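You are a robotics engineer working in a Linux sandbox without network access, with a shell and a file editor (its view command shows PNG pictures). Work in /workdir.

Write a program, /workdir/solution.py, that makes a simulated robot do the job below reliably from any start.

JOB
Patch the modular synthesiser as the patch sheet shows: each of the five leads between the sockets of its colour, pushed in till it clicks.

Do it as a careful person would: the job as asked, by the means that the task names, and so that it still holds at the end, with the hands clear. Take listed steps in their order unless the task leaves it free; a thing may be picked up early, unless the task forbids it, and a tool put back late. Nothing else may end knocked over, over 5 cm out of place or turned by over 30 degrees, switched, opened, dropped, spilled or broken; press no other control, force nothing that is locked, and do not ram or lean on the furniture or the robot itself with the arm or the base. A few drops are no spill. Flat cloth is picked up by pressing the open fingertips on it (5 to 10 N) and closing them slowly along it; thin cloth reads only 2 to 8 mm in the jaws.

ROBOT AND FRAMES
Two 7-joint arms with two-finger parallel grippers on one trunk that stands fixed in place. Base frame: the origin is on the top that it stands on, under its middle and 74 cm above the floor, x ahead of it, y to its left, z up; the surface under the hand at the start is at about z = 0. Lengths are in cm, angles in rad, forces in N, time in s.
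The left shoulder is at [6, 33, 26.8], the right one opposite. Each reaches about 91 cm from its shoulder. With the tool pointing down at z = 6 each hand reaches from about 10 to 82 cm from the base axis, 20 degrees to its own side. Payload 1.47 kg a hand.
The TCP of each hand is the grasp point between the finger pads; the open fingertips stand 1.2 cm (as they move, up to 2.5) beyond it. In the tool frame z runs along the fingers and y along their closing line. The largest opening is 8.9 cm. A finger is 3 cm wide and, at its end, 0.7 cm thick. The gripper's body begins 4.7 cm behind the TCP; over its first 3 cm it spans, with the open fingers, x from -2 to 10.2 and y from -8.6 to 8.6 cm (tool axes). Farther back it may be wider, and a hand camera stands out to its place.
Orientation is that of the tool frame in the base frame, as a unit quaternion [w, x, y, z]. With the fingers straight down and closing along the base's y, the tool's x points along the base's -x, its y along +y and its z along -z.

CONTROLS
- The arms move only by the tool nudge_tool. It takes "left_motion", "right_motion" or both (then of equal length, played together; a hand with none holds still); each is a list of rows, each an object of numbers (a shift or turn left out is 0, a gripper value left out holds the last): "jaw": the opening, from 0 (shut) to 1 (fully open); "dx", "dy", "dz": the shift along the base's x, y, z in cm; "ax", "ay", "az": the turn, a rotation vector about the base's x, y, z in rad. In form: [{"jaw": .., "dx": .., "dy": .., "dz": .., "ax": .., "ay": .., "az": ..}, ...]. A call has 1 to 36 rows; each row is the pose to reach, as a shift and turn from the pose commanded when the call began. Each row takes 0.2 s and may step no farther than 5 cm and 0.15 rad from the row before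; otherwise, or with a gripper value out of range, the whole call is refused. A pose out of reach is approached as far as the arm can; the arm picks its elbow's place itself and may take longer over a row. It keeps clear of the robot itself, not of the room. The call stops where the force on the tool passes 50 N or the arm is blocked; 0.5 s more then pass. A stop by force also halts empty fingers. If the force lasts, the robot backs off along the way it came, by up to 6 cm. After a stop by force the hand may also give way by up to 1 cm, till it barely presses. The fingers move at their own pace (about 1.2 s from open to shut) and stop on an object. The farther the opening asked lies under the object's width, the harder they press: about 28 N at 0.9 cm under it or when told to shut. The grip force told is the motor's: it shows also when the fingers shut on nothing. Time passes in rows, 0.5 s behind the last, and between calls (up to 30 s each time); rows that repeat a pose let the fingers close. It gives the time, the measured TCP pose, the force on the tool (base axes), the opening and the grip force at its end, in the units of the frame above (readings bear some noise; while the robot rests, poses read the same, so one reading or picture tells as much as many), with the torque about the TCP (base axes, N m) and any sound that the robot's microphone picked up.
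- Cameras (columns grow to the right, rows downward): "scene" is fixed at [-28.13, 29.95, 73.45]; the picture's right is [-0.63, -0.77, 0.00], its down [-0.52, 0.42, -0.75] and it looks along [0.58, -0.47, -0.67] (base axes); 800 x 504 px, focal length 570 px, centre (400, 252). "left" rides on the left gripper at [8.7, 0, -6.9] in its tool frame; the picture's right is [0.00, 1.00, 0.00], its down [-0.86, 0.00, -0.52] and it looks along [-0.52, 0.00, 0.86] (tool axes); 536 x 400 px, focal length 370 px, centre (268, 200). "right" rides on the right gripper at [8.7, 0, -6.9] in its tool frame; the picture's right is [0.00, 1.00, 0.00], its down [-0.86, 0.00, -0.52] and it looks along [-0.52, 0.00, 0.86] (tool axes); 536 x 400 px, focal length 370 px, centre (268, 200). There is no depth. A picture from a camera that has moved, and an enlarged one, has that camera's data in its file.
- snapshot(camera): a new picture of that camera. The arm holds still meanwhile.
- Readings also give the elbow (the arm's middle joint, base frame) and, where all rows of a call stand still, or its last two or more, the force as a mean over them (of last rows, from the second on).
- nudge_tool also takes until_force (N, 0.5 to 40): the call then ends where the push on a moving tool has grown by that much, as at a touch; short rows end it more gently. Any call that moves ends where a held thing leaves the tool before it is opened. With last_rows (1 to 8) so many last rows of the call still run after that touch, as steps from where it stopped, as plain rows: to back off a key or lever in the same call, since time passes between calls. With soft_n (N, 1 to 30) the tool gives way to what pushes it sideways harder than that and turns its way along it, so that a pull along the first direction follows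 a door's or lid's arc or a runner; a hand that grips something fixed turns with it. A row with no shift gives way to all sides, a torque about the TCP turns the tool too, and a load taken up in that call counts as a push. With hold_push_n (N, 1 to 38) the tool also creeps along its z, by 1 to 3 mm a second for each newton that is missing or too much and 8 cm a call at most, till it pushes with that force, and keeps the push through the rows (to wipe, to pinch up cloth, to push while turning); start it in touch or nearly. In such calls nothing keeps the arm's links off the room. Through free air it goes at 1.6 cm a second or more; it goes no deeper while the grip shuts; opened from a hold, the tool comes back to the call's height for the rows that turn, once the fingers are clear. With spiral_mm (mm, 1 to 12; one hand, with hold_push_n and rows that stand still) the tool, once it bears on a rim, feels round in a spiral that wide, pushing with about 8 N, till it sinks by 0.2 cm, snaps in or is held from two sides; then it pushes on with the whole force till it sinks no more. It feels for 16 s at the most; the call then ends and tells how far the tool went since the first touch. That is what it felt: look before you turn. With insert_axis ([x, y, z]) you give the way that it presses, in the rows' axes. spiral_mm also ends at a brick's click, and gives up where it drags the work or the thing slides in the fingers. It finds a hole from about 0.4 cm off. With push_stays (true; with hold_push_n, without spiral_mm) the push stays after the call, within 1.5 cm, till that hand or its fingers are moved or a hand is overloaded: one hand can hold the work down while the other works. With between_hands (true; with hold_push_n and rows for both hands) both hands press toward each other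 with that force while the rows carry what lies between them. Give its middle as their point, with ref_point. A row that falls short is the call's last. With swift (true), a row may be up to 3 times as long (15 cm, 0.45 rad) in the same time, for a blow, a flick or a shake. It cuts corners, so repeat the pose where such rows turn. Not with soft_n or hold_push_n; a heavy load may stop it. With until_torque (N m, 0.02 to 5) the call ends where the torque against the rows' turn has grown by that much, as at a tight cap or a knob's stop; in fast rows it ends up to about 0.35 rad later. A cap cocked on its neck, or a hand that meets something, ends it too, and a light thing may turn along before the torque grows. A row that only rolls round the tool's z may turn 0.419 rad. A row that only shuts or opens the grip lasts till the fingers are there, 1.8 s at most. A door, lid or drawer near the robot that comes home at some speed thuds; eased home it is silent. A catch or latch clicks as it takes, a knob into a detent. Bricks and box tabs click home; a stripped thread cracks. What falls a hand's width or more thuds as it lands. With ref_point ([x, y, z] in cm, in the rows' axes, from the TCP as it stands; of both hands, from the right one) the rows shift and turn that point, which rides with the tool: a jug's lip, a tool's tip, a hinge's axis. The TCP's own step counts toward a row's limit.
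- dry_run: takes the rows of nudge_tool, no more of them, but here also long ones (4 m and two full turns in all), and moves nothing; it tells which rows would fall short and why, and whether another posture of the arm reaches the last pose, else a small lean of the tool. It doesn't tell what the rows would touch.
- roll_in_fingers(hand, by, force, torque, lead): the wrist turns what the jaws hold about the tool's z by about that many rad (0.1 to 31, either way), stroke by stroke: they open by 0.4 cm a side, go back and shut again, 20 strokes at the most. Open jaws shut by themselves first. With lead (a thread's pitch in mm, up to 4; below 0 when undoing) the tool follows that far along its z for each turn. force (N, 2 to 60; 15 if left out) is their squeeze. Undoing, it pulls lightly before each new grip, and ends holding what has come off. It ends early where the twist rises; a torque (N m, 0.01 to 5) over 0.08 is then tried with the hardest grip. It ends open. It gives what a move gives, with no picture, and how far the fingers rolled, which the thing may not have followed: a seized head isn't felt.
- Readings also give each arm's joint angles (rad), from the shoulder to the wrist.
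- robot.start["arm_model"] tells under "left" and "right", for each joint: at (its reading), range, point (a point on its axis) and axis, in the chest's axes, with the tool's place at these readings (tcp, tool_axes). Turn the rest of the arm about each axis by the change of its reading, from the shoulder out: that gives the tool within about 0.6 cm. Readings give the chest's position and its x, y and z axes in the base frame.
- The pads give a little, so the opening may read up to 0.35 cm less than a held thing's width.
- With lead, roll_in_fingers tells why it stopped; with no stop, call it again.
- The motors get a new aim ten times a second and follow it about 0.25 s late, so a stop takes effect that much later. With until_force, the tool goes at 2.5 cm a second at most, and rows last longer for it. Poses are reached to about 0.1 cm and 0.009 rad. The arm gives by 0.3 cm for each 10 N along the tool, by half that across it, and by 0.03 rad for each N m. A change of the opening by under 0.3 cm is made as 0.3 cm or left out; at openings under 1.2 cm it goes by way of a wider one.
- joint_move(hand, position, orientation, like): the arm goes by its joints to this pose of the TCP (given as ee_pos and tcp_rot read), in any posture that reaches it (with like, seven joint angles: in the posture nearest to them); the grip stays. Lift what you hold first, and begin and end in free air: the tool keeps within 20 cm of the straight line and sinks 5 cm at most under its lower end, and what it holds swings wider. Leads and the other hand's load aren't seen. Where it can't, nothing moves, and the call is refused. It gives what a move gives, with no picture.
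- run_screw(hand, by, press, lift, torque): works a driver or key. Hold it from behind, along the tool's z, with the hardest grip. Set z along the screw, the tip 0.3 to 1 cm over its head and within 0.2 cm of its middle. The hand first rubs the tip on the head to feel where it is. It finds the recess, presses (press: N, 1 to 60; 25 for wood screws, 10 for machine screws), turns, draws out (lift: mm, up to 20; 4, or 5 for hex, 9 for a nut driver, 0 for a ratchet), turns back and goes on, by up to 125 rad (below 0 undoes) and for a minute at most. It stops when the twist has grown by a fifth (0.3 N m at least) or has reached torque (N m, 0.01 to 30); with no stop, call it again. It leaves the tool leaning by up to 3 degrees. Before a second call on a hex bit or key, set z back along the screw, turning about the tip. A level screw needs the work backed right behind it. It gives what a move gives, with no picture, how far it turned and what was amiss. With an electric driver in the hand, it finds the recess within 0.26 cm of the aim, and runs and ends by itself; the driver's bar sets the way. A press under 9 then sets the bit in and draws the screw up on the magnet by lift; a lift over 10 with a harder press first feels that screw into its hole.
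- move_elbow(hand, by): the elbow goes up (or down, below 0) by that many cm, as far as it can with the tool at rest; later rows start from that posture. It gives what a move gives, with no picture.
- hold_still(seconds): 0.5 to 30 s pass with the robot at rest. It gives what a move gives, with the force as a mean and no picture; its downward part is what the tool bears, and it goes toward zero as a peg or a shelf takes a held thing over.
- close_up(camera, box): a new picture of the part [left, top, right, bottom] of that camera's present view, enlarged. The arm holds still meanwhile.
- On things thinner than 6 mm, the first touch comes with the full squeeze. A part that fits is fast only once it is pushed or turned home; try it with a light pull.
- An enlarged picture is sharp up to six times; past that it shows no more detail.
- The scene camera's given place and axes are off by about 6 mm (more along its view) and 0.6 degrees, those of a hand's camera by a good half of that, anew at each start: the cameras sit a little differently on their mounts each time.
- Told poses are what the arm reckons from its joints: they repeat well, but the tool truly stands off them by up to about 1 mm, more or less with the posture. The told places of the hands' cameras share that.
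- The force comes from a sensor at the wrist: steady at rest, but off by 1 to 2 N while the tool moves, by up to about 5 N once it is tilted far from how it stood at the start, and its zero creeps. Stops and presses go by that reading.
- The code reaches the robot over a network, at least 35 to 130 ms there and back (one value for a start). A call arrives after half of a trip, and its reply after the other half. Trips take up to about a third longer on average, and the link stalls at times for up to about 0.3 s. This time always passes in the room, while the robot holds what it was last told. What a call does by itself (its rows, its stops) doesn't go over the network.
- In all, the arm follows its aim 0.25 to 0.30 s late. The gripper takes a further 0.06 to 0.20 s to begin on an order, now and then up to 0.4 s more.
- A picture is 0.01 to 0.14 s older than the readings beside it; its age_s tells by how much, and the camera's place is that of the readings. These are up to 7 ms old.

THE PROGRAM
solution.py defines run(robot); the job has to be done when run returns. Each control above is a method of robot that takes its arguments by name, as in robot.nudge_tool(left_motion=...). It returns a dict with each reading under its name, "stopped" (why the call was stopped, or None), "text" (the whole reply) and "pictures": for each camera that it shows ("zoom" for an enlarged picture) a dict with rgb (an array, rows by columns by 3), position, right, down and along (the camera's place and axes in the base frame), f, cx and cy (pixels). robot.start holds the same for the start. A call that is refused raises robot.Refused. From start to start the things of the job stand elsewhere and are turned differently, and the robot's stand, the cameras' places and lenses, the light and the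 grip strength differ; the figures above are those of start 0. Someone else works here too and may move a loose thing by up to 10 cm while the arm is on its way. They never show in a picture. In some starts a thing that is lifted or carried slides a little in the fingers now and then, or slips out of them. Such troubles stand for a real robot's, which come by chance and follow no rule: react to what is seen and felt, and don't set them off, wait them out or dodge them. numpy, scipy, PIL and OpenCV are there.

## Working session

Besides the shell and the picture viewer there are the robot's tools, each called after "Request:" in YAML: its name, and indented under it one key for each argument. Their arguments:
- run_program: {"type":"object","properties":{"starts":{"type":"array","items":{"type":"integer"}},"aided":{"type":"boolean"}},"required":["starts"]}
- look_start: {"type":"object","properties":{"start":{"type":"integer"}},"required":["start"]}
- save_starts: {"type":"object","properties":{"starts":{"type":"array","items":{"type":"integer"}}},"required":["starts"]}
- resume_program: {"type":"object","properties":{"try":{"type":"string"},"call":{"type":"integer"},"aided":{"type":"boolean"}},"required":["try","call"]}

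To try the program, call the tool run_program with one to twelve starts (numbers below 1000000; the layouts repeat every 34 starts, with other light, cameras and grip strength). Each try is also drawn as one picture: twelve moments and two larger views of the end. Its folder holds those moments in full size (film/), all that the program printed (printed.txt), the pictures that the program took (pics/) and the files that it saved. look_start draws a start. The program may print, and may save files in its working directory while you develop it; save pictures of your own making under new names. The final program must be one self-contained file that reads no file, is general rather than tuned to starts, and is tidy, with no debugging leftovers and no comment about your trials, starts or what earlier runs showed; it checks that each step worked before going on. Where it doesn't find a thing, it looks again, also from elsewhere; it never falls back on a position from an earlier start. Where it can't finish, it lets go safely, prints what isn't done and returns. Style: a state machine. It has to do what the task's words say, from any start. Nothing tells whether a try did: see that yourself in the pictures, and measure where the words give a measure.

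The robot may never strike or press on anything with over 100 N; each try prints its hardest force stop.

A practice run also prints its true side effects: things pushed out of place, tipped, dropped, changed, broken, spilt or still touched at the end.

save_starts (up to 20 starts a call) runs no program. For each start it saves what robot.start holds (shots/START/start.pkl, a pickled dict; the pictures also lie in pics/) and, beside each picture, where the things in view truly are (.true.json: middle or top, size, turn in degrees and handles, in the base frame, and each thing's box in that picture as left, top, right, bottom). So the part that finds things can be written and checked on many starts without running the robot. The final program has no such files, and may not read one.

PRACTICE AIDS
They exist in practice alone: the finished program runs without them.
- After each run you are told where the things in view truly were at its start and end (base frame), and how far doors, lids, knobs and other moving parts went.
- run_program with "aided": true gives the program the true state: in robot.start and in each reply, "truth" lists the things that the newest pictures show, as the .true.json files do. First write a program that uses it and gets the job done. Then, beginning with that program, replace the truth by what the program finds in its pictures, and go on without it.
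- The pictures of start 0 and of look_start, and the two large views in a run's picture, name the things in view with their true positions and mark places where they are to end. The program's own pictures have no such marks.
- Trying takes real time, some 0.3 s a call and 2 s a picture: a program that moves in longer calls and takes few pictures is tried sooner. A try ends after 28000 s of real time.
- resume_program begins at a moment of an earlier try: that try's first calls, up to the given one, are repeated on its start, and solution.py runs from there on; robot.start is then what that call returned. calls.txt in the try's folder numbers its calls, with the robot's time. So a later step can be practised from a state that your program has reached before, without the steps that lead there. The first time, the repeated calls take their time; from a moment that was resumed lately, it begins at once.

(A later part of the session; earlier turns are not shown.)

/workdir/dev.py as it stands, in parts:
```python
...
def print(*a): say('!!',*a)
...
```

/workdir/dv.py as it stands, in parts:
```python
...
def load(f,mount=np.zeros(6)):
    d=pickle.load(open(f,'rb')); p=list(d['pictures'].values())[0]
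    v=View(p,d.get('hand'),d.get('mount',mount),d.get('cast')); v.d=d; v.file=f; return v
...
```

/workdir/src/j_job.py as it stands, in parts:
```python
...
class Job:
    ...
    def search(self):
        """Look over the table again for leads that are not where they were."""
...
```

Request:
run_program:
  starts: [36,38,45,44,59,50,42,53,58,65,37,61]
  aided: true

```text
start 36: the program ran to its end; ended at 1289 s after 687 calls; force stops 0; side effects: mini red a is still touched; picture: runs/027_start36/film.png
truly, at the start (base frame, cm): red mini lead middle [18.2, -12.5, 0.3]; red mini plug middle [8.9, -10.7, 0.6], turned -88.0 degrees; red mini plug middle [9.0, -14.9, 0.6], turned -89.0 degrees; yellow mini lead middle [26.3, 30.7, 0.3]; yellow mini plug middle [16.7, 30.1, 0.6], turned -68.0 degrees; green mini lead middle [34.4, -25.5, 0.3]; blue mini lead middle [32.8, 36.9, 0.3]; white mini lead middle [23.9, 43.7, 0.3]; patch sheet middle [39.3, -0.5, 14.7], turned -90.0 degrees; envelope knob middle [26.8, -0.7, 5.5], turned to 70.0 degrees (shut 0.0, open 300.0); filter knob middle [27.1, -5.7, 5.5], turned to 220.0 degrees (shut 0.0, open 300.0); oscillator knob middle [26.5, 4.3, 5.5], turned to 150.0 degrees (shut 0.0, open 300.0); noise knob middle [27.5, -10.7, 5.5], turned to 0.0 degrees (shut 0.0, open 300.0); sequencer knob middle [26.2, 9.3, 5.5], turned to 190.0 degrees (shut 0.0, open 300.0); modular synthesiser middle [22.3, 1.5, 2.6], turned -86.0 degrees; clock knob middle [25.9, 14.3, 5.5], turned to 110.0 degrees (shut 0.0, open 300.0)
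truly, at the end (base frame, cm): red mini lead middle [14.4, -9.9, 0.4]; red mini plug middle [6.7, -12.0, 3.1], turned -91.0 degrees; red mini plug middle [9.6, -18.3, 0.6], turned -39.0 degrees; yellow mini lead middle [20.2, 11.3, 14.1]; yellow mini plug middle [17.0, 12.3, 5.7], turned 177.0 degrees; yellow mini plug middle [22.3, 7.7, 5.7], turned 89.0 degrees; green mini lead middle [22.4, 3.7, 9.4]; green mini plug middle [17.4, 7.3, 5.7], turned -160.0 degrees; green mini plug middle [23.0, -2.3, 5.7], turned 92.0 degrees; blue mini lead middle [21.6, 10.6, 12.7]; blue mini plug middle [16.7, 17.3, 5.7], turned 145.0 degrees; blue mini plug middle [22.7, 2.7, 5.7], turned 25.0 degrees; white mini lead middle [18.5, -0.2, 12.3]; white mini plug middle [17.8, 2.3, 5.7], turned -151.0 degrees; white mini plug middle [18.1, -2.7, 5.7], turned 30.0 degrees; filter knob middle [27.0, -2.0, 5.5], turned to 220.0 degrees (shut 0.0, open 300.0)
truly, parts that move: envelope knob turns from 0 (shut) to 300 (open) degrees: 70 at the start, 70 to 70 on the way, 70 at the end; filter knob turns from 0 (shut) to 300 (open) degrees: 220 at the start, 220 to 220 on the way, 220 at the end; oscillator knob turns from 0 (shut) to 300 (open) degrees: 150 at the start, 150 to 150 on the way, 150 at the end; noise knob turns from 0 (shut) to 300 (open) degrees: 0 at the start, 0 to 0 on the way, 0 at the end; sequencer knob turns from 0 (shut) to 300 (open) degrees: 190 at the start, 190 to 190 on the way, 190 at the end; clock knob turns from 0 (shut) to 300 (open) degrees: 110 at the start, 110 to 110 on the way, 110 at the end
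END 8 troubles 7

start 38: the program ran to its end; ended at 869 s after 477 calls; force stops 1, the hardest at 50 N; side effects: none; picture: runs/027_start38/film.png
truly, at the start (base frame, cm): red mini lead middle [18.1, -14.7, 0.3]; red mini plug middle [10.1, -9.6, 0.6], turned -109.0 degrees; red mini plug middle [8.7, -13.6, 0.6], turned -109.0 degrees; yellow mini lead middle [21.7, 21.7, 0.3]; yellow mini plug middle [13.4, 26.2, 0.6], turned -106.0 degrees; yellow mini plug middle [12.3, 22.2, 0.6], turned -106.0 degrees; green mini lead middle [26.8, -24.3, 0.3]; green mini plug middle [17.8, -21.2, 0.6], turned -96.0 degrees; green mini plug middle [17.4, -25.4, 0.6], turned -96.0 degrees; blue mini lead middle [29.9, 33.0, 0.3]; blue mini plug middle [20.6, 31.3, 0.6], turned -67.0 degrees; blue mini plug middle [22.2, 27.4, 0.6], turned -67.0 degrees; white mini lead middle [26.2, 41.0, 0.3]; white mini plug middle [18.4, 46.2, 0.6], turned -111.0 degrees; patch sheet middle [42.6, -0.9, 14.7], turned -91.0 degrees; envelope knob middle [29.4, -4.8, 5.5], turned to 70.0 degrees (shut 0.0, open 300.0)
truly, at the end (base frame, cm): red mini lead middle [13.7, -11.9, 1.0]; red mini plug middle [8.2, -11.9, 1.9], turned 13.0 degrees; red mini plug middle [5.4, -16.3, 0.6], turned -80.0 degrees; yellow mini lead middle [23.9, 7.3, 14.9]; yellow mini plug middle [21.4, 9.6, 5.7], turned -155.0 degrees; yellow mini plug middle [25.9, 4.3, 5.7], turned 82.0 degrees; green mini lead middle [22.1, -0.8, 14.6]; green mini plug middle [25.3, -5.7, 5.7], turned 47.0 degrees; green mini plug middle [21.0, 4.6, 5.8], turned -159.0 degrees; blue mini lead middle [29.4, 34.3, 0.3]; blue mini plug middle [20.5, 31.3, 0.6], turned -60.0 degrees; blue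 mini plug middle [22.6, 27.7, 0.6], turned -58.0 degrees; white mini lead middle [20.0, -3.4, 14.9]; white mini plug middle [20.4, -5.4, 5.7], turned 60.0 degrees; white mini plug middle [20.7, -0.4, 5.7], turned -163.0 degrees; noise knob middle [28.9, -10.9, 5.5], turned to 0.0 degrees (shut 0.0, open 300.0)
truly, parts that move: envelope knob turns from 0 (shut) to 300 (open) degrees: 70 at the start, 70 to 70 on the way, 70 at the end; filter knob turns from 0 (shut) to 300 (open) degrees: 220 at the start, 220 to 220 on the way, 220 at the end; noise knob turns from 0 (shut) to 300 (open) degrees: 0 at the start, 0 to 0 on the way, 0 at the end; oscillator knob turns from 0 (shut) to 300 (open) degrees: 150 at the start, 150 to 150 on the way, 150 at the end; sequencer knob turns from 0 (shut) to 300 (open) degrees: 190 at the start, 190 to 190 on the way, 190 at the end; clock knob turns from 0 (shut) to 300 (open) degrees: 110 at the start, 110 to 110 on the way, 110 at the end
END 6 troubles 7

start 45: the program ran to its end; ended at 999 s after 559 calls; force stops 1, the hardest at 50 N; side effects: mini blue b is still touched; mini blue a is still touched; mini green lead is still touched; mini blue lead is still touched; mini white lead is still touched; picture: runs/027_start45/film.png
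truly, at the start (base frame, cm): red mini lead middle [42.2, -34.6, 0.3]; red mini plug middle [32.5, -35.2, 0.6], turned -61.0 degrees; red mini plug middle [34.5, -38.9, 0.6], turned -61.0 degrees; yellow mini lead middle [19.1, 5.0, 0.3]; yellow mini plug middle [11.5, 10.6, 0.6], turned -113.0 degrees; yellow mini plug middle [9.8, 6.8, 0.6], turned -114.0 degrees; green mini lead middle [17.1, -44.3, 0.3]; blue mini lead middle [29.1, 21.1, 0.3]; blue mini plug middle [20.0, 23.8, 0.6], turned -93.0 degrees; blue mini plug middle [19.7, 19.6, 0.6], turned -93.0 degrees; white mini lead middle [36.4, 29.4, 0.3]; white mini plug middle [29.6, 36.1, 0.6], turned -122.0 degrees; white mini plug middle [27.4, 32.5, 0.6], turned -122.0 degrees; patch sheet middle [42.9, -11.1, 14.7], turned -90.0 degrees; noise knob middle [31.9, -21.2, 5.5], turned to 0.0 degrees (shut 0.0, open 300.0); filter knob middle [31.5, -16.2, 5.5], turned to 220.0 degrees (shut 0.0, open 300.0)
truly, at the end (base frame, cm): red mini lead middle [24.5, -0.6, 14.2]; red mini plug middle [26.5, -4.5, 5.7], turned 79.0 degrees; red mini plug middle [26.1, 0.5, 5.7], turned -158.0 degrees; yellow mini lead middle [18.7, 3.4, 0.4]; yellow mini plug middle [11.5, 12.2, 0.8], turned -135.0 degrees; yellow mini plug middle [9.0, -1.3, 0.6], turned -85.0 degrees; green mini lead middle [27.4, -13.6, 10.1]; green mini plug middle [21.9, -9.8, 5.7], turned -156.0 degrees; green mini plug middle [27.5, -19.5, 5.7], turned 48.0 degrees; blue mini lead middle [28.7, -13.1, 21.5]; blue mini plug middle [26.9, -5.6, 31.2], turned -180.0 degrees; blue mini plug middle [25.8, -13.1, 6.8], turned 62.0 degrees; white mini lead middle [26.1, -17.2, 7.8]; white mini plug middle [22.3, -14.8, 5.7], turned -110.0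 degrees; white mini plug middle [22.6, -19.8, 5.7], turned 45.0 degrees; envelope knob middle [31.2, -14.2, 5.5], turned to 70.0 degrees (shut 0.0, open 300.0)
truly, parts that move: noise knob turns from 0 (shut) to 300 (open) degrees: 0 at the start, 0 to 0 on the way, 0 at the end; filter knob turns from 0 (shut) to 300 (open) degrees: 220 at the start, 220 to 220 on the way, 220 at the end; oscillator knob turns from 0 (shut) to 300 (open) degrees: 150 at the start, 150 to 150 on the way, 150 at the end; envelope knob turns from 0 (shut) to 300 (open) degrees: 70 at the start, 70 to 70 on the way, 70 at the end; sequencer knob turns from 0 (shut) to 300 (open) degrees: 190 at the start, 190 to 190 on the way, 190 at the end; clock knob turns from 0 (shut) to 300 (open) degrees: 110 at the start, 110 to 110 on the way, 110 at the end
END 6 troubles 7

start 44: the program ran to its end; ended at 979 s after 541 calls; force stops 0; side effects: none; picture: runs/027_start44/film.png
truly, at the start (base frame, cm): red mini lead middle [27.4, -34.6, 0.3]; red mini plug middle [18.7, -30.7, 0.6], turned -102.0 degrees; red mini plug middle [17.9, -34.8, 0.6], turned -102.0 degrees; yellow mini lead middle [43.7, 10.5, 0.3]; yellow mini plug middle [37.0, 13.6, 0.6], turned -129.0 degrees; yellow mini plug middle [34.3, 10.4, 0.6], turned -129.0 degrees; green mini lead middle [22.8, -46.5, 0.3]; green mini plug middle [13.3, -46.1, 0.6], turned -105.0 degrees; blue mini lead middle [23.1, 22.0, 0.3]; blue mini plug middle [13.9, 19.7, 0.6], turned -63.0 degrees; blue mini plug middle [15.8, 16.0, 0.6], turned -63.0 degrees; white mini lead middle [39.1, 26.8, 0.3]; white mini plug middle [31.0, 31.8, 0.6], turned -109.0 degrees; white mini plug middle [29.6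, 27.8, 0.6], turned -109.0 degrees; patch sheet middle [44.3, -12.2, 14.7], turned -91.0 degrees; noise knob middle [29.2, -23.7, 5.5], turned to 0.0 degrees (shut 0.0, open 300.0)
truly, at the end (base frame, cm): red mini lead middle [24.9, -2.2, 14.5]; red mini plug middle [26.3, -3.5, 5.7], turned 75.0 degrees; red mini plug middle [26.5, 1.5, 5.7], turned -159.0 degrees; yellow mini lead middle [24.0, -4.6, 10.4]; yellow mini plug middle [21.4, -3.2, 5.7], turned -115.0 degrees; yellow mini plug middle [26.0, -8.5, 5.7], turned 79.0 degrees; green mini lead middle [25.9, -12.2, 10.1]; green mini plug middle [21.1, -8.2, 5.8], turned -153.0 degrees; green mini plug middle [25.5, -18.5, 5.7], turned 39.0 degrees; blue mini lead middle [24.5, -5.1, 13.8]; blue mini plug middle [21.6, 1.8, 5.7], turned -154.0 degrees; blue mini plug middle [25.7, -13.5, 5.7], turned 73.0 degrees; white mini lead middle [21.0, -16.2, 14.9]; white mini plug middle [20.8, -13.2, 5.7], turned -158.0 degrees; white mini plug middle [20.5, -18.2, 5.7], turned 41.0 degrees; noise knob middle [29.2, -23.7, 5.5], turned to 0.0 degrees (shut 0.0, open 300.0)
truly, parts that move: noise knob turns from 0 (shut) to 300 (open) degrees: 0 at the start, 0 to 0 on the way, 0 at the end; filter knob turns from 0 (shut) to 300 (open) degrees: 220 at the start, 220 to 220 on the way, 220 at the end; oscillator knob turns from 0 (shut) to 300 (open) degrees: 150 at the start, 150 to 150 on the way, 150 at the end; envelope knob turns from 0 (shut) to 300 (open) degrees: 70 at the start, 70 to 70 on the way, 70 at the end; sequencer knob turns from 0 (shut) to 300 (open) degrees: 190 at the start, 190 to 190 on the way, 190 at the end; clock knob turns from 0 (shut) to 300 (open) degrees: 110 at the start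, 110 to 110 on the way, 110 at the end
END 10 troubles 1

start 59: the program ran to its end; ended at 724 s after 398 calls; force stops 0; side effects: mini green b is still touched; picture: runs/027_start59/film.png
truly, at the start (base frame, cm): red mini lead middle [30.2, -22.0, 0.3]; red mini plug middle [20.9, -24.0, 0.6], turned -65.0 degrees; red mini plug middle [22.7, -27.8, 0.6], turned -65.0 degrees; yellow mini lead middle [39.8, 23.6, 0.3]; yellow mini plug middle [30.4, 24.0, 0.6], turned -81.0 degrees; yellow mini plug middle [31.1, 19.8, 0.6], turned -78.0 degrees; green mini lead middle [16.3, -23.9, 0.3]; green mini plug middle [7.7, -20.4, 0.6], turned -71.0 degrees; green mini plug middle [9.0, -24.4, 0.6], turned -71.0 degrees; blue mini lead middle [33.0, 36.6, 0.3]; blue mini plug middle [24.1, 33.3, 0.6], turned -56.0 degrees; blue mini plug middle [26.5, 29.8, 0.6], turned -56.0 degrees; white mini lead middle [43.1, 44.7, 0.3]; white mini plug middle [33.7, 45.8, 0.6], turned -83.0 degrees; white mini plug middle [34.1, 41.7, 0.6], turned -85.0 degrees; patch sheet middle [43.6, -0.1, 14.7], turned -91.0 degrees
truly, at the end (base frame, cm): red mini lead middle [30.2, -22.0, 0.3]; red mini plug middle [21.0, -24.1, 0.6], turned -64.0 degrees; red mini plug middle [22.7, -27.8, 0.6], turned -65.0 degrees; yellow mini plug middle [30.4, 24.0, 0.6], turned -81.0 degrees; yellow mini plug middle [31.1, 19.8, 0.6], turned -78.0 degrees; green mini lead middle [23.4, 21.7, 1.5]; green mini plug middle [22.2, 29.5, 0.6], turned -49.0 degrees; green mini plug middle [25.9, 21.6, 0.6], turned -22.0 degrees; blue mini lead middle [33.0, 36.6, 0.3]; blue mini plug middle [24.1, 33.3, 0.6], turned -56.0 degrees; blue mini plug middle [26.5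, 29.8, 0.6], turned -56.0 degrees; white mini lead middle [18.9, -8.2, 14.9]; white mini plug middle [19.6, -10.1, 5.7], turned 58.0 degrees; white mini plug middle [18.9, -5.1, 5.7], turned -151.0 degrees; clock knob middle [25.5, 11.0, 5.5], turned to 110.0 degrees (shut 0.0, open 300.0); sequencer knob middle [26.2, 6.1, 5.5], turned to 190.0 degrees (shut 0.0, open 300.0)
truly, parts that move: noise knob turns from 0 (shut) to 300 (open) degrees: 0 at the start, 0 to 0 on the way, 0 at the end; oscillator knob turns from 0 (shut) to 300 (open) degrees: 150 at the start, 150 to 150 on the way, 150 at the end; envelope knob turns from 0 (shut) to 300 (open) degrees: 70 at the start, 70 to 70 on the way, 70 at the end; sequencer knob turns from 0 (shut) to 300 (open) degrees: 190 at the start, 190 to 190 on the way, 190 at the end; clock knob turns from 0 (shut) to 300 (open) degrees: 110 at the start, 110 to 110 on the way, 110 at the end; filter knob turns from 0 (shut) to 300 (open) degrees: 220 at the start, 220 to 220 on the way, 220 at the end
END 2 troubles 7

start 50: the program ran to its end; ended at 1182 s after 713 calls; force stops 0; side effects: none; picture: runs/027_start50/film.png
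truly, at the start (base frame, cm): red mini lead middle [31.8, -26.9, 0.3]; red mini plug middle [23.4, -23.1, 0.6], turned -108.0 degrees; red mini plug middle [22.1, -27.1, 0.6], turned -108.0 degrees; yellow mini lead middle [19.4, 21.5, 0.3]; yellow mini plug middle [10.2, 23.7, 0.6], turned -91.0 degrees; yellow mini plug middle [10.1, 19.5, 0.6], turned -91.0 degrees; green mini lead middle [41.8, -29.6, 0.3]; green mini plug middle [32.5, -31.7, 0.6], turned -65.0 degrees; green mini plug middle [34.3, -35.5, 0.6], turned -65.0 degrees; blue mini lead middle [29.9, 25.4, 0.3]; blue mini plug middle [22.6, 31.5, 0.6], turned -117.0 degrees; blue mini plug middle [20.7, 27.8, 0.6], turned -117.0 degrees; white mini lead middle [29.5, 37.5, 0.3]; white mini plug middle [21.3, 42.2, 0.6], turned -107.0 degrees; white mini plug middle [20.1, 38.2, 0.6], turned -107.0 degrees; patch sheet middle [43.4, -1.0, 14.7], turned -90.0 degrees
truly, at the end (base frame, cm): red mini lead middle [20.3, 8.8, 13.8]; red mini plug middle [20.1, 9.7, 5.7], turned -156.0 degrees; red mini plug middle [21.5, 4.9, 5.7], turned 36.0 degrees; yellow mini lead middle [19.2, 1.3, 14.8]; yellow mini plug middle [22.8, 0.1, 5.7], turned 103.0 degrees; yellow mini plug middle [16.8, 3.6, 5.7], turned -179.0 degrees; green mini lead middle [24.7, -1.6, 7.4]; green mini plug middle [28.7, -13.2, 5.4], turned -174.0 degrees; green mini plug middle [18.3, -1.2, 6.4], turned -157.0 degrees; blue mini lead middle [31.8, 34.2, 0.3]; blue mini plug middle [22.7, 32.6, 0.6], turned -69.0 degrees; blue mini plug middle [23.2, 30.8, 0.6], turned -79.0 degrees; white mini lead middle [20.1, -9.0, 14.9]; white mini plug middle [20.8, -10.9, 5.7], turned 49.0 degrees; white mini plug middle [19.5,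 -6.0, 5.7], turned -144.0 degrees; clock knob middle [24.0, 10.8, 5.5], turned to 110.0 degrees (shut 0.0, open 300.0)
truly, parts that move: noise knob turns from 0 (shut) to 300 (open) degrees: 0 at the start, 0 to 0 on the way, 0 at the end; oscillator knob turns from 0 (shut) to 300 (open) degrees: 150 at the start, 150 to 150 on the way, 150 at the end; envelope knob turns from 0 (shut) to 300 (open) degrees: 70 at the start, 70 to 70 on the way, 70 at the end; clock knob turns from 0 (shut) to 300 (open) degrees: 110 at the start, 110 to 110 on the way, 110 at the end; sequencer knob turns from 0 (shut) to 300 (open) degrees: 190 at the start, 190 to 190 on the way, 190 at the end; filter knob turns from 0 (shut) to 300 (open) degrees: 220 at the start, 220 to 220 on the way, 220 at the end
END 6 troubles 7

start 42: the program ran to its end; ended at 989 s after 549 calls; force stops 0; side effects: none; picture: runs/027_start42/film.png
truly, at the start (base frame, cm): red mini lead middle [26.5, -30.4, 0.3]; red mini plug middle [17.3, -28.0, 0.6], turned -92.0 degrees; red mini plug middle [17.2, -32.2, 0.6], turned -92.0 degrees; yellow mini lead middle [35.1, 21.9, 0.3]; yellow mini plug middle [26.5, 18.1, 0.6], turned -53.0 degrees; yellow mini plug middle [29.0, 14.7, 0.6], turned -53.0 degrees; green mini lead middle [24.1, -38.6, 0.3]; green mini plug middle [14.8, -40.0, 0.6], turned -69.0 degrees; blue mini lead middle [37.6, 26.4, 0.4]; blue mini plug middle [28.8, 30.4, 0.6], turned -102.0 degrees; blue mini plug middle [28.3, 25.4, 0.6], turned -97.0 degrees; white mini lead middle [35.8, 46.4, 0.3]; white mini plug middle [27.0, 42.7, 0.6], turned -54.0 degrees; white mini plug middle [29.5, 39.3, 0.6], turned -54.0 degrees; patch sheet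 middle [39.5, -8.7, 14.7], turned -90.0 degrees; noise knob middle [23.4, -17.7, 5.5], turned to 0.0 degrees (shut 0.0, open 300.0)
truly, at the end (base frame, cm): red mini lead middle [17.3, 5.4, 14.8]; red mini plug middle [17.5, 6.9, 5.7], turned -168.0 degrees; red mini plug middle [17.9, 1.9, 5.7], turned 80.0 degrees; yellow mini lead middle [16.4, 0.4, 14.7]; yellow mini plug middle [13.0, 1.5, 5.7], turned -88.0 degrees; yellow mini plug middle [18.2, -3.1, 5.8], turned 48.0 degrees; green mini lead middle [17.1, -8.3, 9.6]; green mini plug middle [13.4, -3.5, 5.7], turned -177.0 degrees; green mini plug middle [19.0, -13.1, 5.7], turned 91.0 degrees; blue mini lead middle [17.6, -0.3, 9.3]; blue mini plug middle [12.6, 6.5, 5.7], turned -43.0 degrees; blue mini plug middle [18.6, -8.1, 5.7], turned 71.0 degrees; white mini lead middle [16.3, -11.4, 12.7]; white mini plug middle [13.8, -8.4, 5.7], turned -111.0 degrees; white mini plug middle [14.2, -13.4, 5.7], turned 56.0 degrees; brown diffuser block middle [18.8, -68.4, 5.0], turned -91.0 degrees
truly, parts that move: noise knob turns from 0 (shut) to 300 (open) degrees: 0 at the start, 0 to 0 on the way, 0 at the end; filter knob turns from 0 (shut) to 300 (open) degrees: 220 at the start, 220 to 220 on the way, 220 at the end; envelope knob turns from 0 (shut) to 300 (open) degrees: 70 at the start, 70 to 70 on the way, 70 at the end; oscillator knob turns from 0 (shut) to 300 (open) degrees: 150 at the start, 150 to 150 on the way, 150 at the end; clock knob turns from 0 (shut) to 300 (open) degrees: 110 at the start, 110 to 110 on the way, 110 at the end; sequencer knob turns from 0 (shut) to 300 (open) degrees: 190 at the start, 190 to 190 on the way, 190 at the end
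END 10 troubles 1

start 53: the program ran to its end; ended at 649 s after 379 calls; force stops 0; side effects: modular is still touched; picture: runs/027_start53/film.png
truly, at the start (base frame, cm): red mini lead middle [39.2, -21.5, 0.3]; red mini plug middle [31.7, -15.6, 0.6], turned -115.0 degrees; red mini plug middle [29.9, -19.4, 0.6], turned -115.0 degrees; yellow mini lead middle [28.0, 30.8, 0.3]; yellow mini plug middle [19.6, 35.1, 0.6], turned -104.0 degrees; green mini lead middle [19.4, -24.4, 0.3]; green mini plug middle [11.7, -18.8, 0.6], turned -113.0 degrees; green mini plug middle [10.1, -22.6, 0.6], turned -114.0 degrees; blue mini lead middle [36.1, 45.1, 0.3]; blue mini plug middle [26.9, 42.6, 0.6], turned -62.0 degrees; blue mini plug middle [28.9, 38.9, 0.6], turned -62.0 degrees; white mini lead middle [39.1, 53.8, 0.3]; white mini plug middle [30.3, 50.1, 0.6], turned -80.0 degrees; patch sheet middle [43.5, 7.8, 14.7], turned -87.0 degrees; envelope knob middle [27.1, 6.7, 5.5], turned to 70.0 degrees (shut 0.0, open 300.0); oscillator knob middle [27.7, 11.7, 5.5], turned to 150.0 degrees (shut 0.0, open 300.0)
truly, at the end (base frame, cm): red mini lead middle [39.2, -21.5, 0.3]; red mini plug middle [31.7, -15.5, 0.6], turned -116.0 degrees; red mini plug middle [29.9, -19.4, 0.6], turned -115.0 degrees; yellow mini lead middle [18.3, 13.2, 13.2]; yellow mini plug middle [23.8, 12.2, 6.3], turned 125.0 degrees; yellow mini plug middle [19.5, 17.7, 5.7], turned 132.0 degrees; green mini lead middle [19.4, -24.4, 0.3]; green mini plug middle [11.7, -18.8, 0.6], turned -113.0 degrees; green mini plug middle [10.1, -22.6, 0.6], turned -114.0 degrees; white mini lead middle [17.6, 5.0, 14.9]; white mini plug middle [17.7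, 2.8, 5.8], turned 23.0 degrees; white mini plug middle [18.3, 7.8, 5.7], turned -165.0 degrees; oscillator knob middle [27.7, 11.7, 5.5], turned to 150.0 degrees (shut 0.0, open 300.0); modular synthesiser middle [23.0, 9.8, 2.6], turned -97.0 degrees; envelope knob middle [27.1, 6.7, 5.5], turned to 70.0 degrees (shut 0.0, open 300.0); sequencer knob middle [28.3, 16.7, 5.5], turned to 190.0 degrees (shut 0.0, open 300.0)
truly, parts that move: envelope knob turns from 0 (shut) to 300 (open) degrees: 70 at the start, 70 to 70 on the way, 70 at the end; oscillator knob turns from 0 (shut) to 300 (open) degrees: 150 at the start, 150 to 150 on the way, 150 at the end; filter knob turns from 0 (shut) to 300 (open) degrees: 220 at the start, 220 to 220 on the way, 220 at the end; noise knob turns from 0 (shut) to 300 (open) degrees: 0 at the start, 0 to 0 on the way, 0 at the end; clock knob turns from 0 (shut) to 300 (open) degrees: 110 at the start, 110 to 110 on the way, 110 at the end; sequencer knob turns from 0 (shut) to 300 (open) degrees: 190 at the start, 190 to 190 on the way, 190 at the end
END 3 troubles 7

start 58: the program ran to its end; ended at 1033 s after 616 calls; force stops 0; side effects: none; picture: runs/027_start58/film.png
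truly, at the start (base frame, cm): red mini lead middle [35.4, -45.0, 0.3]; red mini plug middle [27.0, -45.1, 0.6], turned -66.0 degrees; red mini plug middle [28.7, -49.0, 0.6], turned -66.0 degrees; yellow mini lead middle [19.5, 0.2, 0.3]; green mini lead middle [15.8, -42.1, 0.3]; green mini plug middle [6.9, -45.6, 0.6], turned -56.0 degrees; green mini plug middle [9.3, -49.1, 0.6], turned -56.0 degrees; blue mini lead middle [24.1, 14.3, 0.3]; white mini lead middle [23.9, 28.4, 0.3]; teal diffuser block middle [16.3, -83.4, 3.8], turned -93.0 degrees; orange diffuser block middle [8.8, -83.4, 2.5], turned -97.0 degrees; orange diffuser block middle [1.3, -83.4, 2.5], turned -93.0 degrees; brown diffuser block middle [23.8, -83.4, 5.0], turned -91.0 degrees; clock knob middle [29.2, -10.6, 5.5], turned to 110.0 degrees (shut 0.0, open 300.0); teal diffuser block middle [16.3, -91.2, 3.8], turned -86.0 degrees; sequencer knob middle [29.4, -15.6, 5.5], turned to 190.0 degrees (shut 0.0, open 300.0)
truly, at the end (base frame, cm): red mini lead middle [22.6, -11.7, 11.7]; red mini plug middle [25.4, -15.8, 5.7], turned 45.0 degrees; red mini plug middle [25.2, -10.7, 5.8], turned -161.0 degrees; yellow mini lead middle [22.9, -15.9, 9.6]; yellow mini plug middle [20.5, -15.9, 5.7], turned -156.0 degrees; yellow mini plug middle [25.6, -20.7, 5.7], turned 47.0 degrees; green mini lead middle [15.8, -42.1, 0.3]; green mini plug middle [6.9, -45.6, 0.6], turned -56.0 degrees; green mini plug middle [9.3, -49.1, 0.6], turned -56.0 degrees; blue mini lead middle [22.0, -19.0, 13.9]; blue mini plug middle [25.9, -25.7, 5.7], turned 80.0 degrees; blue mini plug middle [20.3, -10.9, 5.7], turned -118.0 degrees; white mini lead middle [20.3, -28.8, 14.9]; white mini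 plug middle [21.2, -30.9, 5.7], turned 51.0 degrees; white mini plug middle [21.0, -25.9, 5.7], turned -178.0 degrees; noise knob middle [30.3, -35.6, 5.5], turned to 0.0 degrees (shut 0.0, open 300.0)
truly, parts that move: clock knob turns from 0 (shut) to 300 (open) degrees: 110 at the start, 110 to 110 on the way, 110 at the end; sequencer knob turns from 0 (shut) to 300 (open) degrees: 190 at the start, 190 to 190 on the way, 190 at the end; noise knob turns from 0 (shut) to 300 (open) degrees: 0 at the start, 0 to 0 on the way, 0 at the end; filter knob turns from 0 (shut) to 300 (open) degrees: 220 at the start, 220 to 220 on the way, 220 at the end; envelope knob turns from 0 (shut) to 300 (open) degrees: 70 at the start, 70 to 70 on the way, 70 at the end; oscillator knob turns from 0 (shut) to 300 (open) degrees: 150 at the start, 150 to 150 on the way, 150 at the end
END 8 troubles 2

start 65: the program ran to its end; ended at 1016 s after 579 calls; force stops 0; side effects: none; picture: runs/027_start65/film.png
truly, at the start (base frame, cm): red mini lead middle [28.6, -31.4, 0.3]; red mini plug middle [19.1, -31.5, 0.6], turned -77.0 degrees; red mini plug middle [20.1, -35.5, 0.6], turned -77.0 degrees; yellow mini lead middle [28.5, 6.8, 0.3]; yellow mini plug middle [21.6, 13.2, 0.6], turned -120.0 degrees; yellow mini plug middle [19.5, 9.6, 0.6], turned -120.0 degrees; green mini lead middle [42.5, -39.5, 0.3]; green mini plug middle [33.1, -40.6, 0.6], turned -70.0 degrees; green mini plug middle [34.5, -44.6, 0.6], turned -71.0 degrees; blue mini lead middle [20.0, 23.9, 0.3]; blue mini plug middle [10.7, 25.7, 0.6], turned -88.0 degrees; blue mini plug middle [10.8, 21.5, 0.6], turned -88.0 degrees; white mini lead middle [37.0, 31.6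, 0.3]; white mini plug middle [28.8, 36.4, 0.6], turned -108.0 degrees; white mini plug middle [27.5, 32.4, 0.6], turned -108.0 degrees; patch sheet middle [43.9, -10.5, 14.7], turned -88.0 degrees
truly, at the end (base frame, cm): red mini lead middle [24.7, -0.1, 11.3]; red mini plug middle [26.8, 0.9, 5.7], turned -131.0 degrees; red mini plug middle [26.1, -4.0, 5.7], turned 68.0 degrees; yellow mini lead middle [23.4, -6.7, 14.8]; yellow mini plug middle [25.4, -9.0, 5.8], turned 49.0 degrees; yellow mini plug middle [21.2, -3.3, 5.7], turned -122.0 degrees; green mini lead middle [20.1, -14.2, 13.4]; green mini plug middle [23.9, -18.9, 5.7], turned 82.0 degrees; green mini plug middle [20.5, -8.3, 5.7], turned -158.0 degrees; blue mini lead middle [22.3, -6.7, 13.9]; blue mini plug middle [24.7, -13.9, 5.7], turned 104.0 degrees; blue mini plug middle [22.0, 1.6, 5.7], turned -128.0 degrees; white mini lead middle [19.0, -16.9, 14.4]; white mini plug middle [19.1, -18.2, 5.7], turned 77.0 degrees; white mini plug middle [19.8, -13.2, 5.7], turned -132.0 degrees; noise knob middle [27.2, -24.4, 5.5], turned to 0.0 degrees (shut 0.0, open 300.0)
truly, parts that move: noise knob turns from 0 (shut) to 300 (open) degrees: 0 at the start, 0 to 0 on the way, 0 at the end; envelope knob turns from 0 (shut) to 300 (open) degrees: 70 at the start, 70 to 70 on the way, 70 at the end; oscillator knob turns from 0 (shut) to 300 (open) degrees: 150 at the start, 150 to 150 on the way, 150 at the end; sequencer knob turns from 0 (shut) to 300 (open) degrees: 190 at the start, 190 to 190 on the way, 190 at the end; clock knob turns from 0 (shut) to 300 (open) degrees: 110 at the start, 110 to 110 on the way, 110 at the end; filter knob turns from 0 (shut) to 300 (open) degrees: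 220 at the start, 220 to 220 on the way, 220 at the end
END 10 troubles 3

start 37: the program ran to its end; ended at 1182 s after 652 calls; force stops 2, the hardest at 50 N; side effects: mini white a is still touched; mini white lead is still touched; picture: runs/027_start37/film.png
truly, at the start (base frame, cm): red mini lead middle [17.6, -14.4, 0.3]; red mini plug middle [8.2, -16.0, 0.6], turned -67.0 degrees; red mini plug middle [9.9, -19.9, 0.6], turned -67.0 degrees; yellow mini lead middle [32.3, 30.6, 0.3]; yellow mini plug middle [23.1, 28.4, 0.6], turned -64.0 degrees; yellow mini plug middle [24.9, 24.6, 0.6], turned -64.0 degrees; green mini lead middle [27.1, -36.1, 0.3]; green mini plug middle [20.9, -28.9, 0.6], turned -126.0 degrees; green mini plug middle [18.4, -32.3, 0.6], turned -126.0 degrees; blue mini lead middle [34.2, 39.9, 0.3]; blue mini plug middle [25.1, 42.6, 0.6], turned -94.0 degrees; blue mini plug middle [24.8, 38.4, 0.6], turned -94.0 degrees; white mini lead middle [12.8, 51.9, 0.3]; patch sheet middle [39.2, 2.2, 14.7], turned -89.0 degrees; envelope knob middle [24.3, 1.5, 5.5], turned to 70.0 degrees (shut 0.0, open 300.0); oscillator knob middle [24.7, 6.5, 5.5], turned to 150.0 degrees (shut 0.0, open 300.0)
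truly, at the end (base frame, cm): red mini lead middle [19.0, 16.9, 14.2]; red mini plug middle [21.2, 15.5, 5.7], turned 74.0 degrees; red mini plug middle [21.6, 20.5, 5.7], turned 164.0 degrees; yellow mini lead middle [17.4, 11.7, 14.5]; yellow mini plug middle [20.8, 10.5, 5.7], turned 66.0 degrees; yellow mini plug middle [16.3, 15.9, 5.7], turned -147.0 degrees; green mini lead middle [20.3, 7.0, 9.6]; green mini plug middle [16.0, 10.9, 5.7], turned -180.0 degrees; green mini plug middle [20.1, 0.6, 5.7], turned 42.0 degrees; blue mini lead middle [18.7, 13.7, 14.0]; blue mini plug middle [20.4, 5.5, 5.7], turned -32.0 degrees; blue mini plug middle [16.7, 20.9, 5.7], turned 90.0 degrees; white mini lead middle [17.6, 3.8, 22.4]; white mini plug middle [19.8, 6.1, 32.2], turned -161.0 degrees; white mini plug middle [15.2, 1.0, 5.8], turned 16.0 degrees; envelope knob middle [24.4, 5.2, 5.5], turned to 70.0 degrees (shut 0.0, open 300.0)
truly, parts that move: envelope knob turns from 0 (shut) to 300 (open) degrees: 70 at the start, 70 to 70 on the way, 70 at the end; oscillator knob turns from 0 (shut) to 300 (open) degrees: 150 at the start, 150 to 150 on the way, 150 at the end; filter knob turns from 0 (shut) to 300 (open) degrees: 220 at the start, 220 to 220 on the way, 220 at the end; noise knob turns from 0 (shut) to 300 (open) degrees: 0 at the start, 0 to 0 on the way, 0 at the end; clock knob turns from 0 (shut) to 300 (open) degrees: 110 at the start, 110 to 110 on the way, 110 at the end; sequencer knob turns from 0 (shut) to 300 (open) degrees: 190 at the start, 190 to 190 on the way, 190 at the end
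END 8 troubles 7

start 61: the program ran to its end; ended at 586 s after 344 calls; force stops 0; side effects: mini yellow a is still touched; picture: runs/027_start61/film.png
truly, at the start (base frame, cm): red mini lead middle [36.9, -21.2, 0.3]; red mini plug middle [30.6, -14.1, 0.6], turned -125.0 degrees; red mini plug middle [28.2, -17.6, 0.6], turned -125.0 degrees; yellow mini lead middle [38.0, 36.4, 0.3]; yellow mini plug middle [28.5, 36.2, 0.6], turned -76.0 degrees; yellow mini plug middle [29.5, 32.2, 0.6], turned -77.0 degrees; green mini lead middle [22.1, -20.0, 0.3]; green mini plug middle [13.8, -23.8, 0.6], turned -53.0 degrees; green mini plug middle [16.3, -27.1, 0.6], turned -53.0 degrees; blue mini lead middle [26.7, 29.9, 0.3]; blue mini plug middle [17.6, 32.6, 0.6], turned -120.0 degrees; white mini lead middle [39.6, 57.2, 0.3]; white mini plug middle [30.3, 55.9, 0.6], turned -69.0 degrees; white mini plug middle [31.8, 51.9, 0.6], turned -69.0 degrees; patch sheet middle [43.4, 9.0, 14.7], turned -90.0 degrees; oscillator knob middle [27.9, 9.4, 5.5], turned to 150.0 degrees (shut 0.0, open 300.0)
truly, at the end (base frame, cm): red mini lead middle [36.9, -21.2, 0.3]; red mini plug middle [30.6, -14.1, 0.6], turned -125.0 degrees; red mini plug middle [28.2, -17.6, 0.6], turned -125.0 degrees; yellow mini lead middle [23.4, 13.3, 16.2]; yellow mini plug middle [20.1, 17.4, 9.0], turned -135.0 degrees; yellow mini plug middle [24.1, 10.7, 5.7], turned 21.0 degrees; green mini lead middle [30.0, -34.4, 0.3]; green mini plug middle [25.6, -45.2, 0.6], turned -41.0 degrees; blue mini lead middle [26.7, 30.0, 0.3]; blue mini plug middle [19.7, 36.2, 0.6], turned -118.0 degrees; blue mini plug middle [17.6, 32.6, 0.6], turned -120.0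 degrees; white mini lead middle [23.1, 6.4, 9.6]; white mini plug middle [16.3, 2.8, 6.4], turned 16.0 degrees; white mini plug middle [32.9, 1.8, 1.7], turned 94.0 degrees; sequencer knob middle [29.6, 14.1, 5.5], turned to 190.0 degrees (shut 0.0, open 300.0); clock knob middle [31.2, 18.8, 5.5], turned to 110.0 degrees (shut 0.0, open 300.0)
truly, parts that move: oscillator knob turns from 0 (shut) to 300 (open) degrees: 150 at the start, 150 to 150 on the way, 150 at the end; envelope knob turns from 0 (shut) to 300 (open) degrees: 70 at the start, 70 to 70 on the way, 70 at the end; noise knob turns from 0 (shut) to 300 (open) degrees: 0 at the start, 0 to 0 on the way, 0 at the end; filter knob turns from 0 (shut) to 300 (open) degrees: 220 at the start, 220 to 220 on the way, 220 at the end; clock knob turns from 0 (shut) to 300 (open) degrees: 110 at the start, 110 to 110 on the way, 110 at the end; sequencer knob turns from 0 (shut) to 300 (open) degrees: 190 at the start, 190 to 190 on the way, 190 at the end
END 1 troubles 7
```

```bash
cd /workdir && cat tr.sh && bash tr.sh 027 | cut -c1-170
```

```text
# usage: tr.sh runprefix -> troubles per run
for d in runs/$1*; do echo "== $(basename $d): $(grep '^END' $d/log.txt | sed 's/{.*}//' | cut -c1-24) $(grep -c . $d/log.txt)"; awk '/^[A-Z]/{n=$2; c=$5" "$6} /^!!/{sub(/^!! /,""); print "  "n" "substr(c,1,12)" "substr($0,1,80)}' $d/log.txt; done
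== 027_start36: END 8  1288.4 2566.70460 165
  #317 red right PICK: the red lead is caught
  #383 red right PICK: the red lead is caught
  #536 red right PICK: the right hand does not hold the red plug
  #572 red right PICK: the right hand does not hold the red plug
  #604 red right PICK: the right hand does not hold the red plug
  #636 red right PICK: the right hand does not hold the red plug
  #676 red right CLEAR: the red lead is caught
== 027_start37: END 8  1182.3 2563.75185 161
  #327 red left PUT_BACK: the red lead is caught
  #593 blue right VERIFY: the white lead has come out
  #629 white right PUT_BACK: the white lead is caught
  #635 white right PUT_BACK: the white lead is caught
  #640 white right PUT_BACK: the white lead is caught
  #645 white right PUT_BACK: the white lead is caught
  #650 white right PUT_BACK: the white lead is caught
== 027_start38: END 6  868.5 1651.436986 121
  #152 green right PICK: the right hand does not hold the green plug
  #374 red right PICK: the red lead is caught
  #391 red right RECOVER: the right hand has no way back
  #396 red right RECOVER: the right hand has no way back
  #400 red right RECOVER: the right hand has no way back
  #403 red right RECOVER: the right hand has no way back
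  #467 red right PICK: stopped in row 4 (right hand): the held thing left the tool; the commanded
== 027_start42: END 10  988.5 2243.61843 133
  #328 blue left PICK: the left hand fell short
  #543 yellow left All five leads are patched.
== 027_start44: END 10  978.6 2117.99820 128
  #237 yellow right CATCH: the yellow plug hangs awry
  #533 blue right All five leads are patched.
== 027_start45: END 6  999.2 2088.182151 139
  #97 white left TAKE: the white plug has turned in the fingers
  #246 yellow left PICK: the yellow lead is caught
  #303 yellow right PICK: the yellow lead is caught
  #353 yellow left PICK: the yellow lead is caught
  #397 red right CATCH: the red plug does not hang still
  #532 blue left INSERT_FIRST: the blue plug does not click in
  #547 blue left INSERT_FIRST: the blue plug does not click in
== 027_start50: END 6  1181.6 2238.39550 152
  #161 green right INSERT_FIRST: something is in the way of the plug
  #194 green right CATCH: stopped (right hand): the held thing left the tool; the commanded pose is
  #386 blue left CLEAR: the left hand does not hold the blue plug
  #543 blue left CLEAR: the left hand does not hold the blue plug
  #597 blue left CLEAR: the left hand does not hold the blue plug
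  #650 blue left CLEAR: the left hand does not hold the blue plug
  #703 blue left CLEAR: the left hand does not hold the blue plug
== 027_start53: END 3  648.4 1275.483855 92
  #144 green right CLEAR: the right hand fell short
  #253 yellow right TAKE: the yellow plug has turned in the fingers
  #268 yellow right TAKE: something is in the way of the plug
  #286 yellow right TAKE: something is in the way of the plug
  #304 yellow right TAKE: something is in the way of the plug
  #322 yellow right TAKE: something is in the way of the plug
  #357 yellow right INSERT_SECOND: something is in the way of the plug
== 027_start58: END 8  1033.1 2125.54410 158
  #41 white left CLEAR: the left hand fell short
  #126 white left TAKE: the white plug is not to be seen
  #608 green right Not patched: green
== 027_start59: END 2  724.0 1467.539517 84
  #157 green right CATCH: the green plug hangs awry
  #252 green right TAKE: the green plug has turned in the fingers
  #268 green right TAKE: something is in the way of the plug
  #290 green right TAKE: stopped in row 3 (right hand): the held thing left the tool; the commanded
  #313 green right UNPLUG: something is in the way of the plug
  #337 green right UNPLUG: something is in the way of the plug
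  #389 green left PICK: the left hand does not hold the green plug
== 027_start61: END 1  585.6 1127.153725 73
  #71 white left INSERT_FIRST: something is in the way of the plug
  #104 white left CATCH: stopped (left hand): the held thing left the tool; the commanded pose is 
  #140 white left CHOOSE: the white lead is out of reach
  #167 white left CHOOSE: the white lead is out of reach
  #207 green right PICK: something is in the way of the plug
  #238 green right PICK: something is in the way of the plug
  #338 yellow left INSERT_SECOND: the right hand fell short
== 027_start65: END 10  1015.8 2169.9590 140
  #218 yellow left PICK: the yellow lead is caught
  #264 yellow left CATCH: the right hand does not hold the yellow plug
  #286 yellow left CATCH: the right hand does not hold the yellow plug
  #573 blue left All five leads are patched.
```

```bash
cd /workdir && cat seg.sh; bash seg.sh 027_start61 41 110 190; echo; bash seg.sh 027_start50 140 200 190
```

```text
# usage: seg.sh run from to : log lines for states whose call number lies in from..to
awk -v a=$2 -v b=$3 '/^[A-Z]/{n=substr($2,2)+0} n>=a && n<=b' runs/$1/log.txt | grep -v "^CHOOSE" | sed "s/stopped in row [0-9]* (\w* hand): //; s/the force on the tool changed by as much as[^[]*/TOUCH /; s/it sank and bears again[^[]*/SANK /; s/the force on the tool passed its limit/LIMIT/; s/\[\] \[(//; s/ real=[0-9]*//" | cut -c1-${4:-130}
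PICK #45 t=80 white left ['pin', (0, 0)]
   #48 refine_lying 1.06 [30.98 51.69  0.59] [-0.93 -0.36 -0.01] err [ 0.02  0.11 -0.01] tilt 90/90
CATCH #55 t=112 white left 
   #65 plug_in_air 0.71 [23.28 20.42 21.77] [ 0.06  0.05 -1.  ] err [ 0.12 -0.02 -0.03] tilt 5/4
   #67 plug_in_air 0.65 [23.28 20.42 21.78] [ 0.07  0.05 -1.  ] err [ 0.11 -0.02 -0.03] tilt 5/4
INSERT_FIRST #71 t=135 white left 
   #76 TOUCH 'right', [14.92, 2.01, 9.46], [0.7, 0.1, 0.8], 1.25)] d-0.13
   #78 held_plug 0.78 [-0.21 -0.07  3.66] [0.4  0.   0.91] err [ 0.03 -0.09  0.03] tilt 0/0
   #80 TOUCH 'right', [16.23, 1.26, 8.66], [-0.1, 0.3, 1.4], 1.25)] d0.81
   #82 standing 0.68 [16.25  2.84  5.45] [-0. -0. -1.] err [ 0.05 -0.06  0.05] tilt 0/0
   #85 TOUCH 'right', [16.21, 2.3, 8.46], [-0.7, 2.5, 0.4], 1.19)] d0.89
   #87 standing 0.71 [16.25  2.84  5.4 ] [-0. -0. -1.] err [ 0.05 -0.06 -0.  ] tilt 0/1
   #95 standing 0.69 [16.25  2.84  5.3 ] [-0. -0. -1.] err [ 0.05 -0.06 -0.  ] tilt 0/0
   #96 TOUCH 'right', [16.3, 2.16, 7.6], [0.2, -0.5, 1.5], 2.57)] d1.95
!! INSERT_FIRST: something is in the way of the plug
RECOVER #97 t=177 white left 
CATCH #104 t=188 white left 
   #105 stopped (left hand): the held thing left the tool; the commanded pose is no ['heard: thud'] [] 
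!! CATCH: stopped (left hand): the held thing left the tool; the commanded pose is now the measured one
RECOVER #106 t=190 white left 

CATCH #146 t=275 green right 
   #155 plug_in_air 0.88 [ 23.19 -14.3   21.72] [ 0.05 -0.07 -1.  ] err [ 0.04 -0.04  0.02] tilt 5/5
   #157 plug_in_air 0.89 [ 23.2  -14.27  21.69] [ 0.05 -0.06 -1.  ] err [ 0.05 -0.01 -0.02] tilt 5/5
INSERT_FIRST #161 t=294 green right 
   #166 TOUCH 'left', [16.84, -0.1, 9.37], [0.2, -0.2, 0.9], 1.24)] d-0.07
   #168 held_plug 0.77 [-0.16  0.07  3.53] [0.43 0.   0.9 ] err [-0.03  0.04  0.01] tilt 2/2
   #170 TOUCH 'left', [18.13, 0.26, 8.56], [-0.5, 0.3, 0.9], 1.24)] d0.78
   #172 standing 1.00 [18.15 -1.23  5.45] [-0. -0. -1.] err [0.05 0.07 0.05] tilt 0/1
   #175 TOUCH 'left', [18.11, -0.66, 8.53], [-1.7, -1.0, 1.0], 1.21)] d0.73
   #177 standing 0.94 [18.15 -1.23  5.48] [-0. -0. -1.] err [-0.05  0.07  0.08] tilt 0/1
   #185 standing 0.94 [18.15 -1.23  5.35] [-0. -0. -1.] err [ 0.05 -0.03  0.05] tilt 0/0
   #186 TOUCH 'left', [18.26, -0.39, 7.58], [-0.3, -0.1, 1.0], 2.56)] d2.01
!! INSERT_FIRST: something is in the way of the plug
RECOVER #187 t=334 green right 
CATCH #194 t=345 green right 
   #195 stopped (right hand): the held thing left the tool; the commanded pose is n ['heard: thud, thud'] [] 
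!! CATCH: stopped (right hand): the held thing left the tool; the commanded pose is now the measured one
RECOVER #196 t=347 green right 
```

```bash
cd /workdir && cat > t60.py <<'EOF'
import glob,re,sys
for d in sorted(glob.glob('runs/%s*'%sys.argv[1])):
    out=[];cur=None
    for l in open(d+'/log.txt'):
        if l[0].isupper():
            cur=None
            if l.startswith('INSERT'): cur=[l.split()[4][0]+l[7]+l.split()[1]]; out.append(cur); seen=False
        elif cur is not None:
            if 'held_plug' in l: seen=True
            elif 'standing' in l: cur.append('s%.1f'%(float(re.search(r'\[\s*\S+\s+\S+\s+([\d.]+)',l).group(1))-4.8))
            elif seen and re.search(r' d-?\d',l): cur.append(('!' if 'snap' in l else '')+('L' if 'limit' in l else '')+l.split()[-1][1:])
            elif l.startswith('!!'): cur.append('XX')
    print(d[9:]); 
    print('   '+' | '.join(' '.join(c) for c in out))
EOF
python t60.py 027; grep -h "grip" runs/027_start61/printed.txt | head -3; python - <<'EOF'
import pickle,glob
r=pickle.load(open('/workdir/shots/0/start.pkl','rb')); print([k for k in r])
EOF
```

```text
start36
   wF#84 0.87 s0.4 !1.65 s0.1 | wS#120 0.85 !1.41 s0.0 | gF#162 0.82 s0.6 !1.67 s-0.0 | gS#198 0.85 !1.48 s-0.0 | yF#258 0.89 s0.5 !1.62 s-0.0 | yS#294 0.86 !1.14 s0.3 1.39 s-0.0 | bF#484 0.90 s0.6 !1.70 s-0.0 | bS#521 0.84 !1.38 s0.0
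start37
   wF#87 0.86 s0.5 !1.64 s0.0 | wS#123 0.84 !1.39 s-0.1 | gF#179 s0.5 !1.40 s0.0 | gS#215 0.89 !1.40 s-0.0 | yF#258 s0.6 0.93 s0.5 !1.52 s-0.0 | yS#301 !L1.62 s-0.1 | rF#440 0.82 s0.6 !1.41 s-0.1 | rS#479 0.89 !1.43 s0.0 | bF#539 0.87 s0.6 !1.50 s0.0 | bS#578 0.81 !1.39 s0.0
start38
   wF#86 0.92 s0.5 !1.69 s-0.0 | wS#122 0.88 !1.40 s0.0 | gF#204 0.79 s0.7 0.98 s0.7 1.15 s0.7 !L1.92 s0.0 | gS#256 !1.65 s-0.0 | yF#323 0.91 s0.5 !1.75 s-0.0 | yS#359 0.90 !1.50 s-0.0
start42
   wF#81 0.89 s0.5 !1.65 s-0.1 | wS#117 0.89 !1.40 s0.0 | gF#173 0.72 s0.7 1.15 s0.7 !1.70 s-0.0 | gS#217 !1.64 s-0.0 | rF#277 0.85 s0.6 !1.70 s-0.0 | rS#313 0.87 !1.40 s0.0 | bF#382 0.82 s0.6 !1.58 s0.0 | bS#418 0.84 !1.48 s-0.0 | yF#464 0.03 0.93 s0.5 !1.40 s0.3 1.45 s0.4 1.67 s0.2 | yS#518 !1.47 s0.0
start44
   wF#79 0.92 s0.5 !1.69 s0.0 | wS#115 0.89 !1.40 s0.0 | gF#169 s0.5 !1.37 s0.1 | gS#205 !1.58 s-0.0 | yF#272 0.36 0.97 s0.5 1.21 s0.2 !1.55 s0.0 | yS#318 !1.52 s-0.0 | rF#381 0.89 s0.6 1.06 s0.5 !1.77 s-0.0 | rS#425 0.85 !1.38 s0.0 | bF#472 0.88 s0.6 !1.51 s-0.0 | bS#508 0.89 !1.42 s-0.0
start45
   wF#77 0.88 s0.5 !1.63 s-0.0 | wS#127 0.70 s0.8 !1.33 s0.1 | gF#187 0.76 s0.7 1.08 s0.5 !1.38 s-0.0 | gS#231 !1.40 s-0.0 | rF#434 0.73 s0.7 0.97 s0.6 !1.46 s-0.0 | rS#478 0.90 !1.40 s0.0 | bF#532 0.00 0.37 XX | bF#547 -0.08 0.39 XX
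start50
   wF#84 0.74 s0.7 !1.51 s0.0 | wS#120 0.88 !1.43 s0.0 | gF#161 0.78 s0.7 0.73 s0.7 s0.5 2.01 XX | rF#323 0.89 s0.5 !1.49 s0.0 | rS#359 0.87 !1.40 s-0.0 | yF#484 0.87 s0.5 1.04 s0.5 !1.67 s-0.0 | yS#528 0.87 !1.39 s-0.0
start53
   wF#71 0.73 s0.7 0.83 s0.7 0.91 s0.6 !1.55 s0.0 | wS#122 !1.62 s-0.1 | yF#233 0.88 s0.5 !1.60 s-0.0 | yS#357 0.76 0.90 s0.5 s0.5 1.97 XX
start58
   wF#106 0.88 s0.5 !1.74 s0.0 | wS#160 0.71 !1.61 s0.0 | yF#233 s0.6 0.88 s0.6 !1.53 s0.0 | yS#277 !1.63 s0.0 | rF#322 s0.6 1.28 s0.7 !1.94 s0.1 | rS#366 !1.59 s-0.0 | bF#407 0.86 s0.5 !1.43 s0.0 | bS#446 !1.59 s-0.0
start59
   wF#77 0.86 s0.6 !1.69 s0.0 | wS#114 0.88 !1.41 s0.0 | gF#197 0.34 0.71 s0.8 0.70 s0.8 0.75 s0.8 1.22 s0.7 s0.5 !1.85 s-0.0
start61
   wF#71 0.81 s0.7 0.89 s0.6 s0.5 1.95 XX | yF#295 s0.5 1.29 s0.3 !1.63 s0.0 | yS#338 XX
start65
   wF#74 0.89 s0.4 !1.73 s0.0 | wS#110 0.89 !1.60 s0.0 | gF#151 0.74 s0.7 0.81 s0.7 0.86 s0.6 !1.43 s0.0 | gS#203 0.85 !1.39 s-0.0 | yF#327 s0.5 !1.30 s0.2 | yS#364 0.87 !1.38 s-0.0 | rF#421 0.88 s0.5 !1.72 s-0.0 | rS#457 0.87 !1.40 s-0.0 | bF#511 0.92 s0.5 !1.73 s-0.0 | bS#547 !1.54 s-0.0
['stopped', 'text', 'time', 'left_ee_pos', 'left_tcp_rot', 'left_wrist_force', 'left_moment', 'left_grip_width', 'left_grip_force', 'left_joint angles', 'left_elbow', 'right_ee_pos', 'right_tcp_rot', 'right_wrist_force', 'right_moment', 'right_grip_width', 'right_grip_force', 'right_joint angles', 'right_elbow', 'chest position', 'chest axes', 'pictures', 'arm_model']
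```

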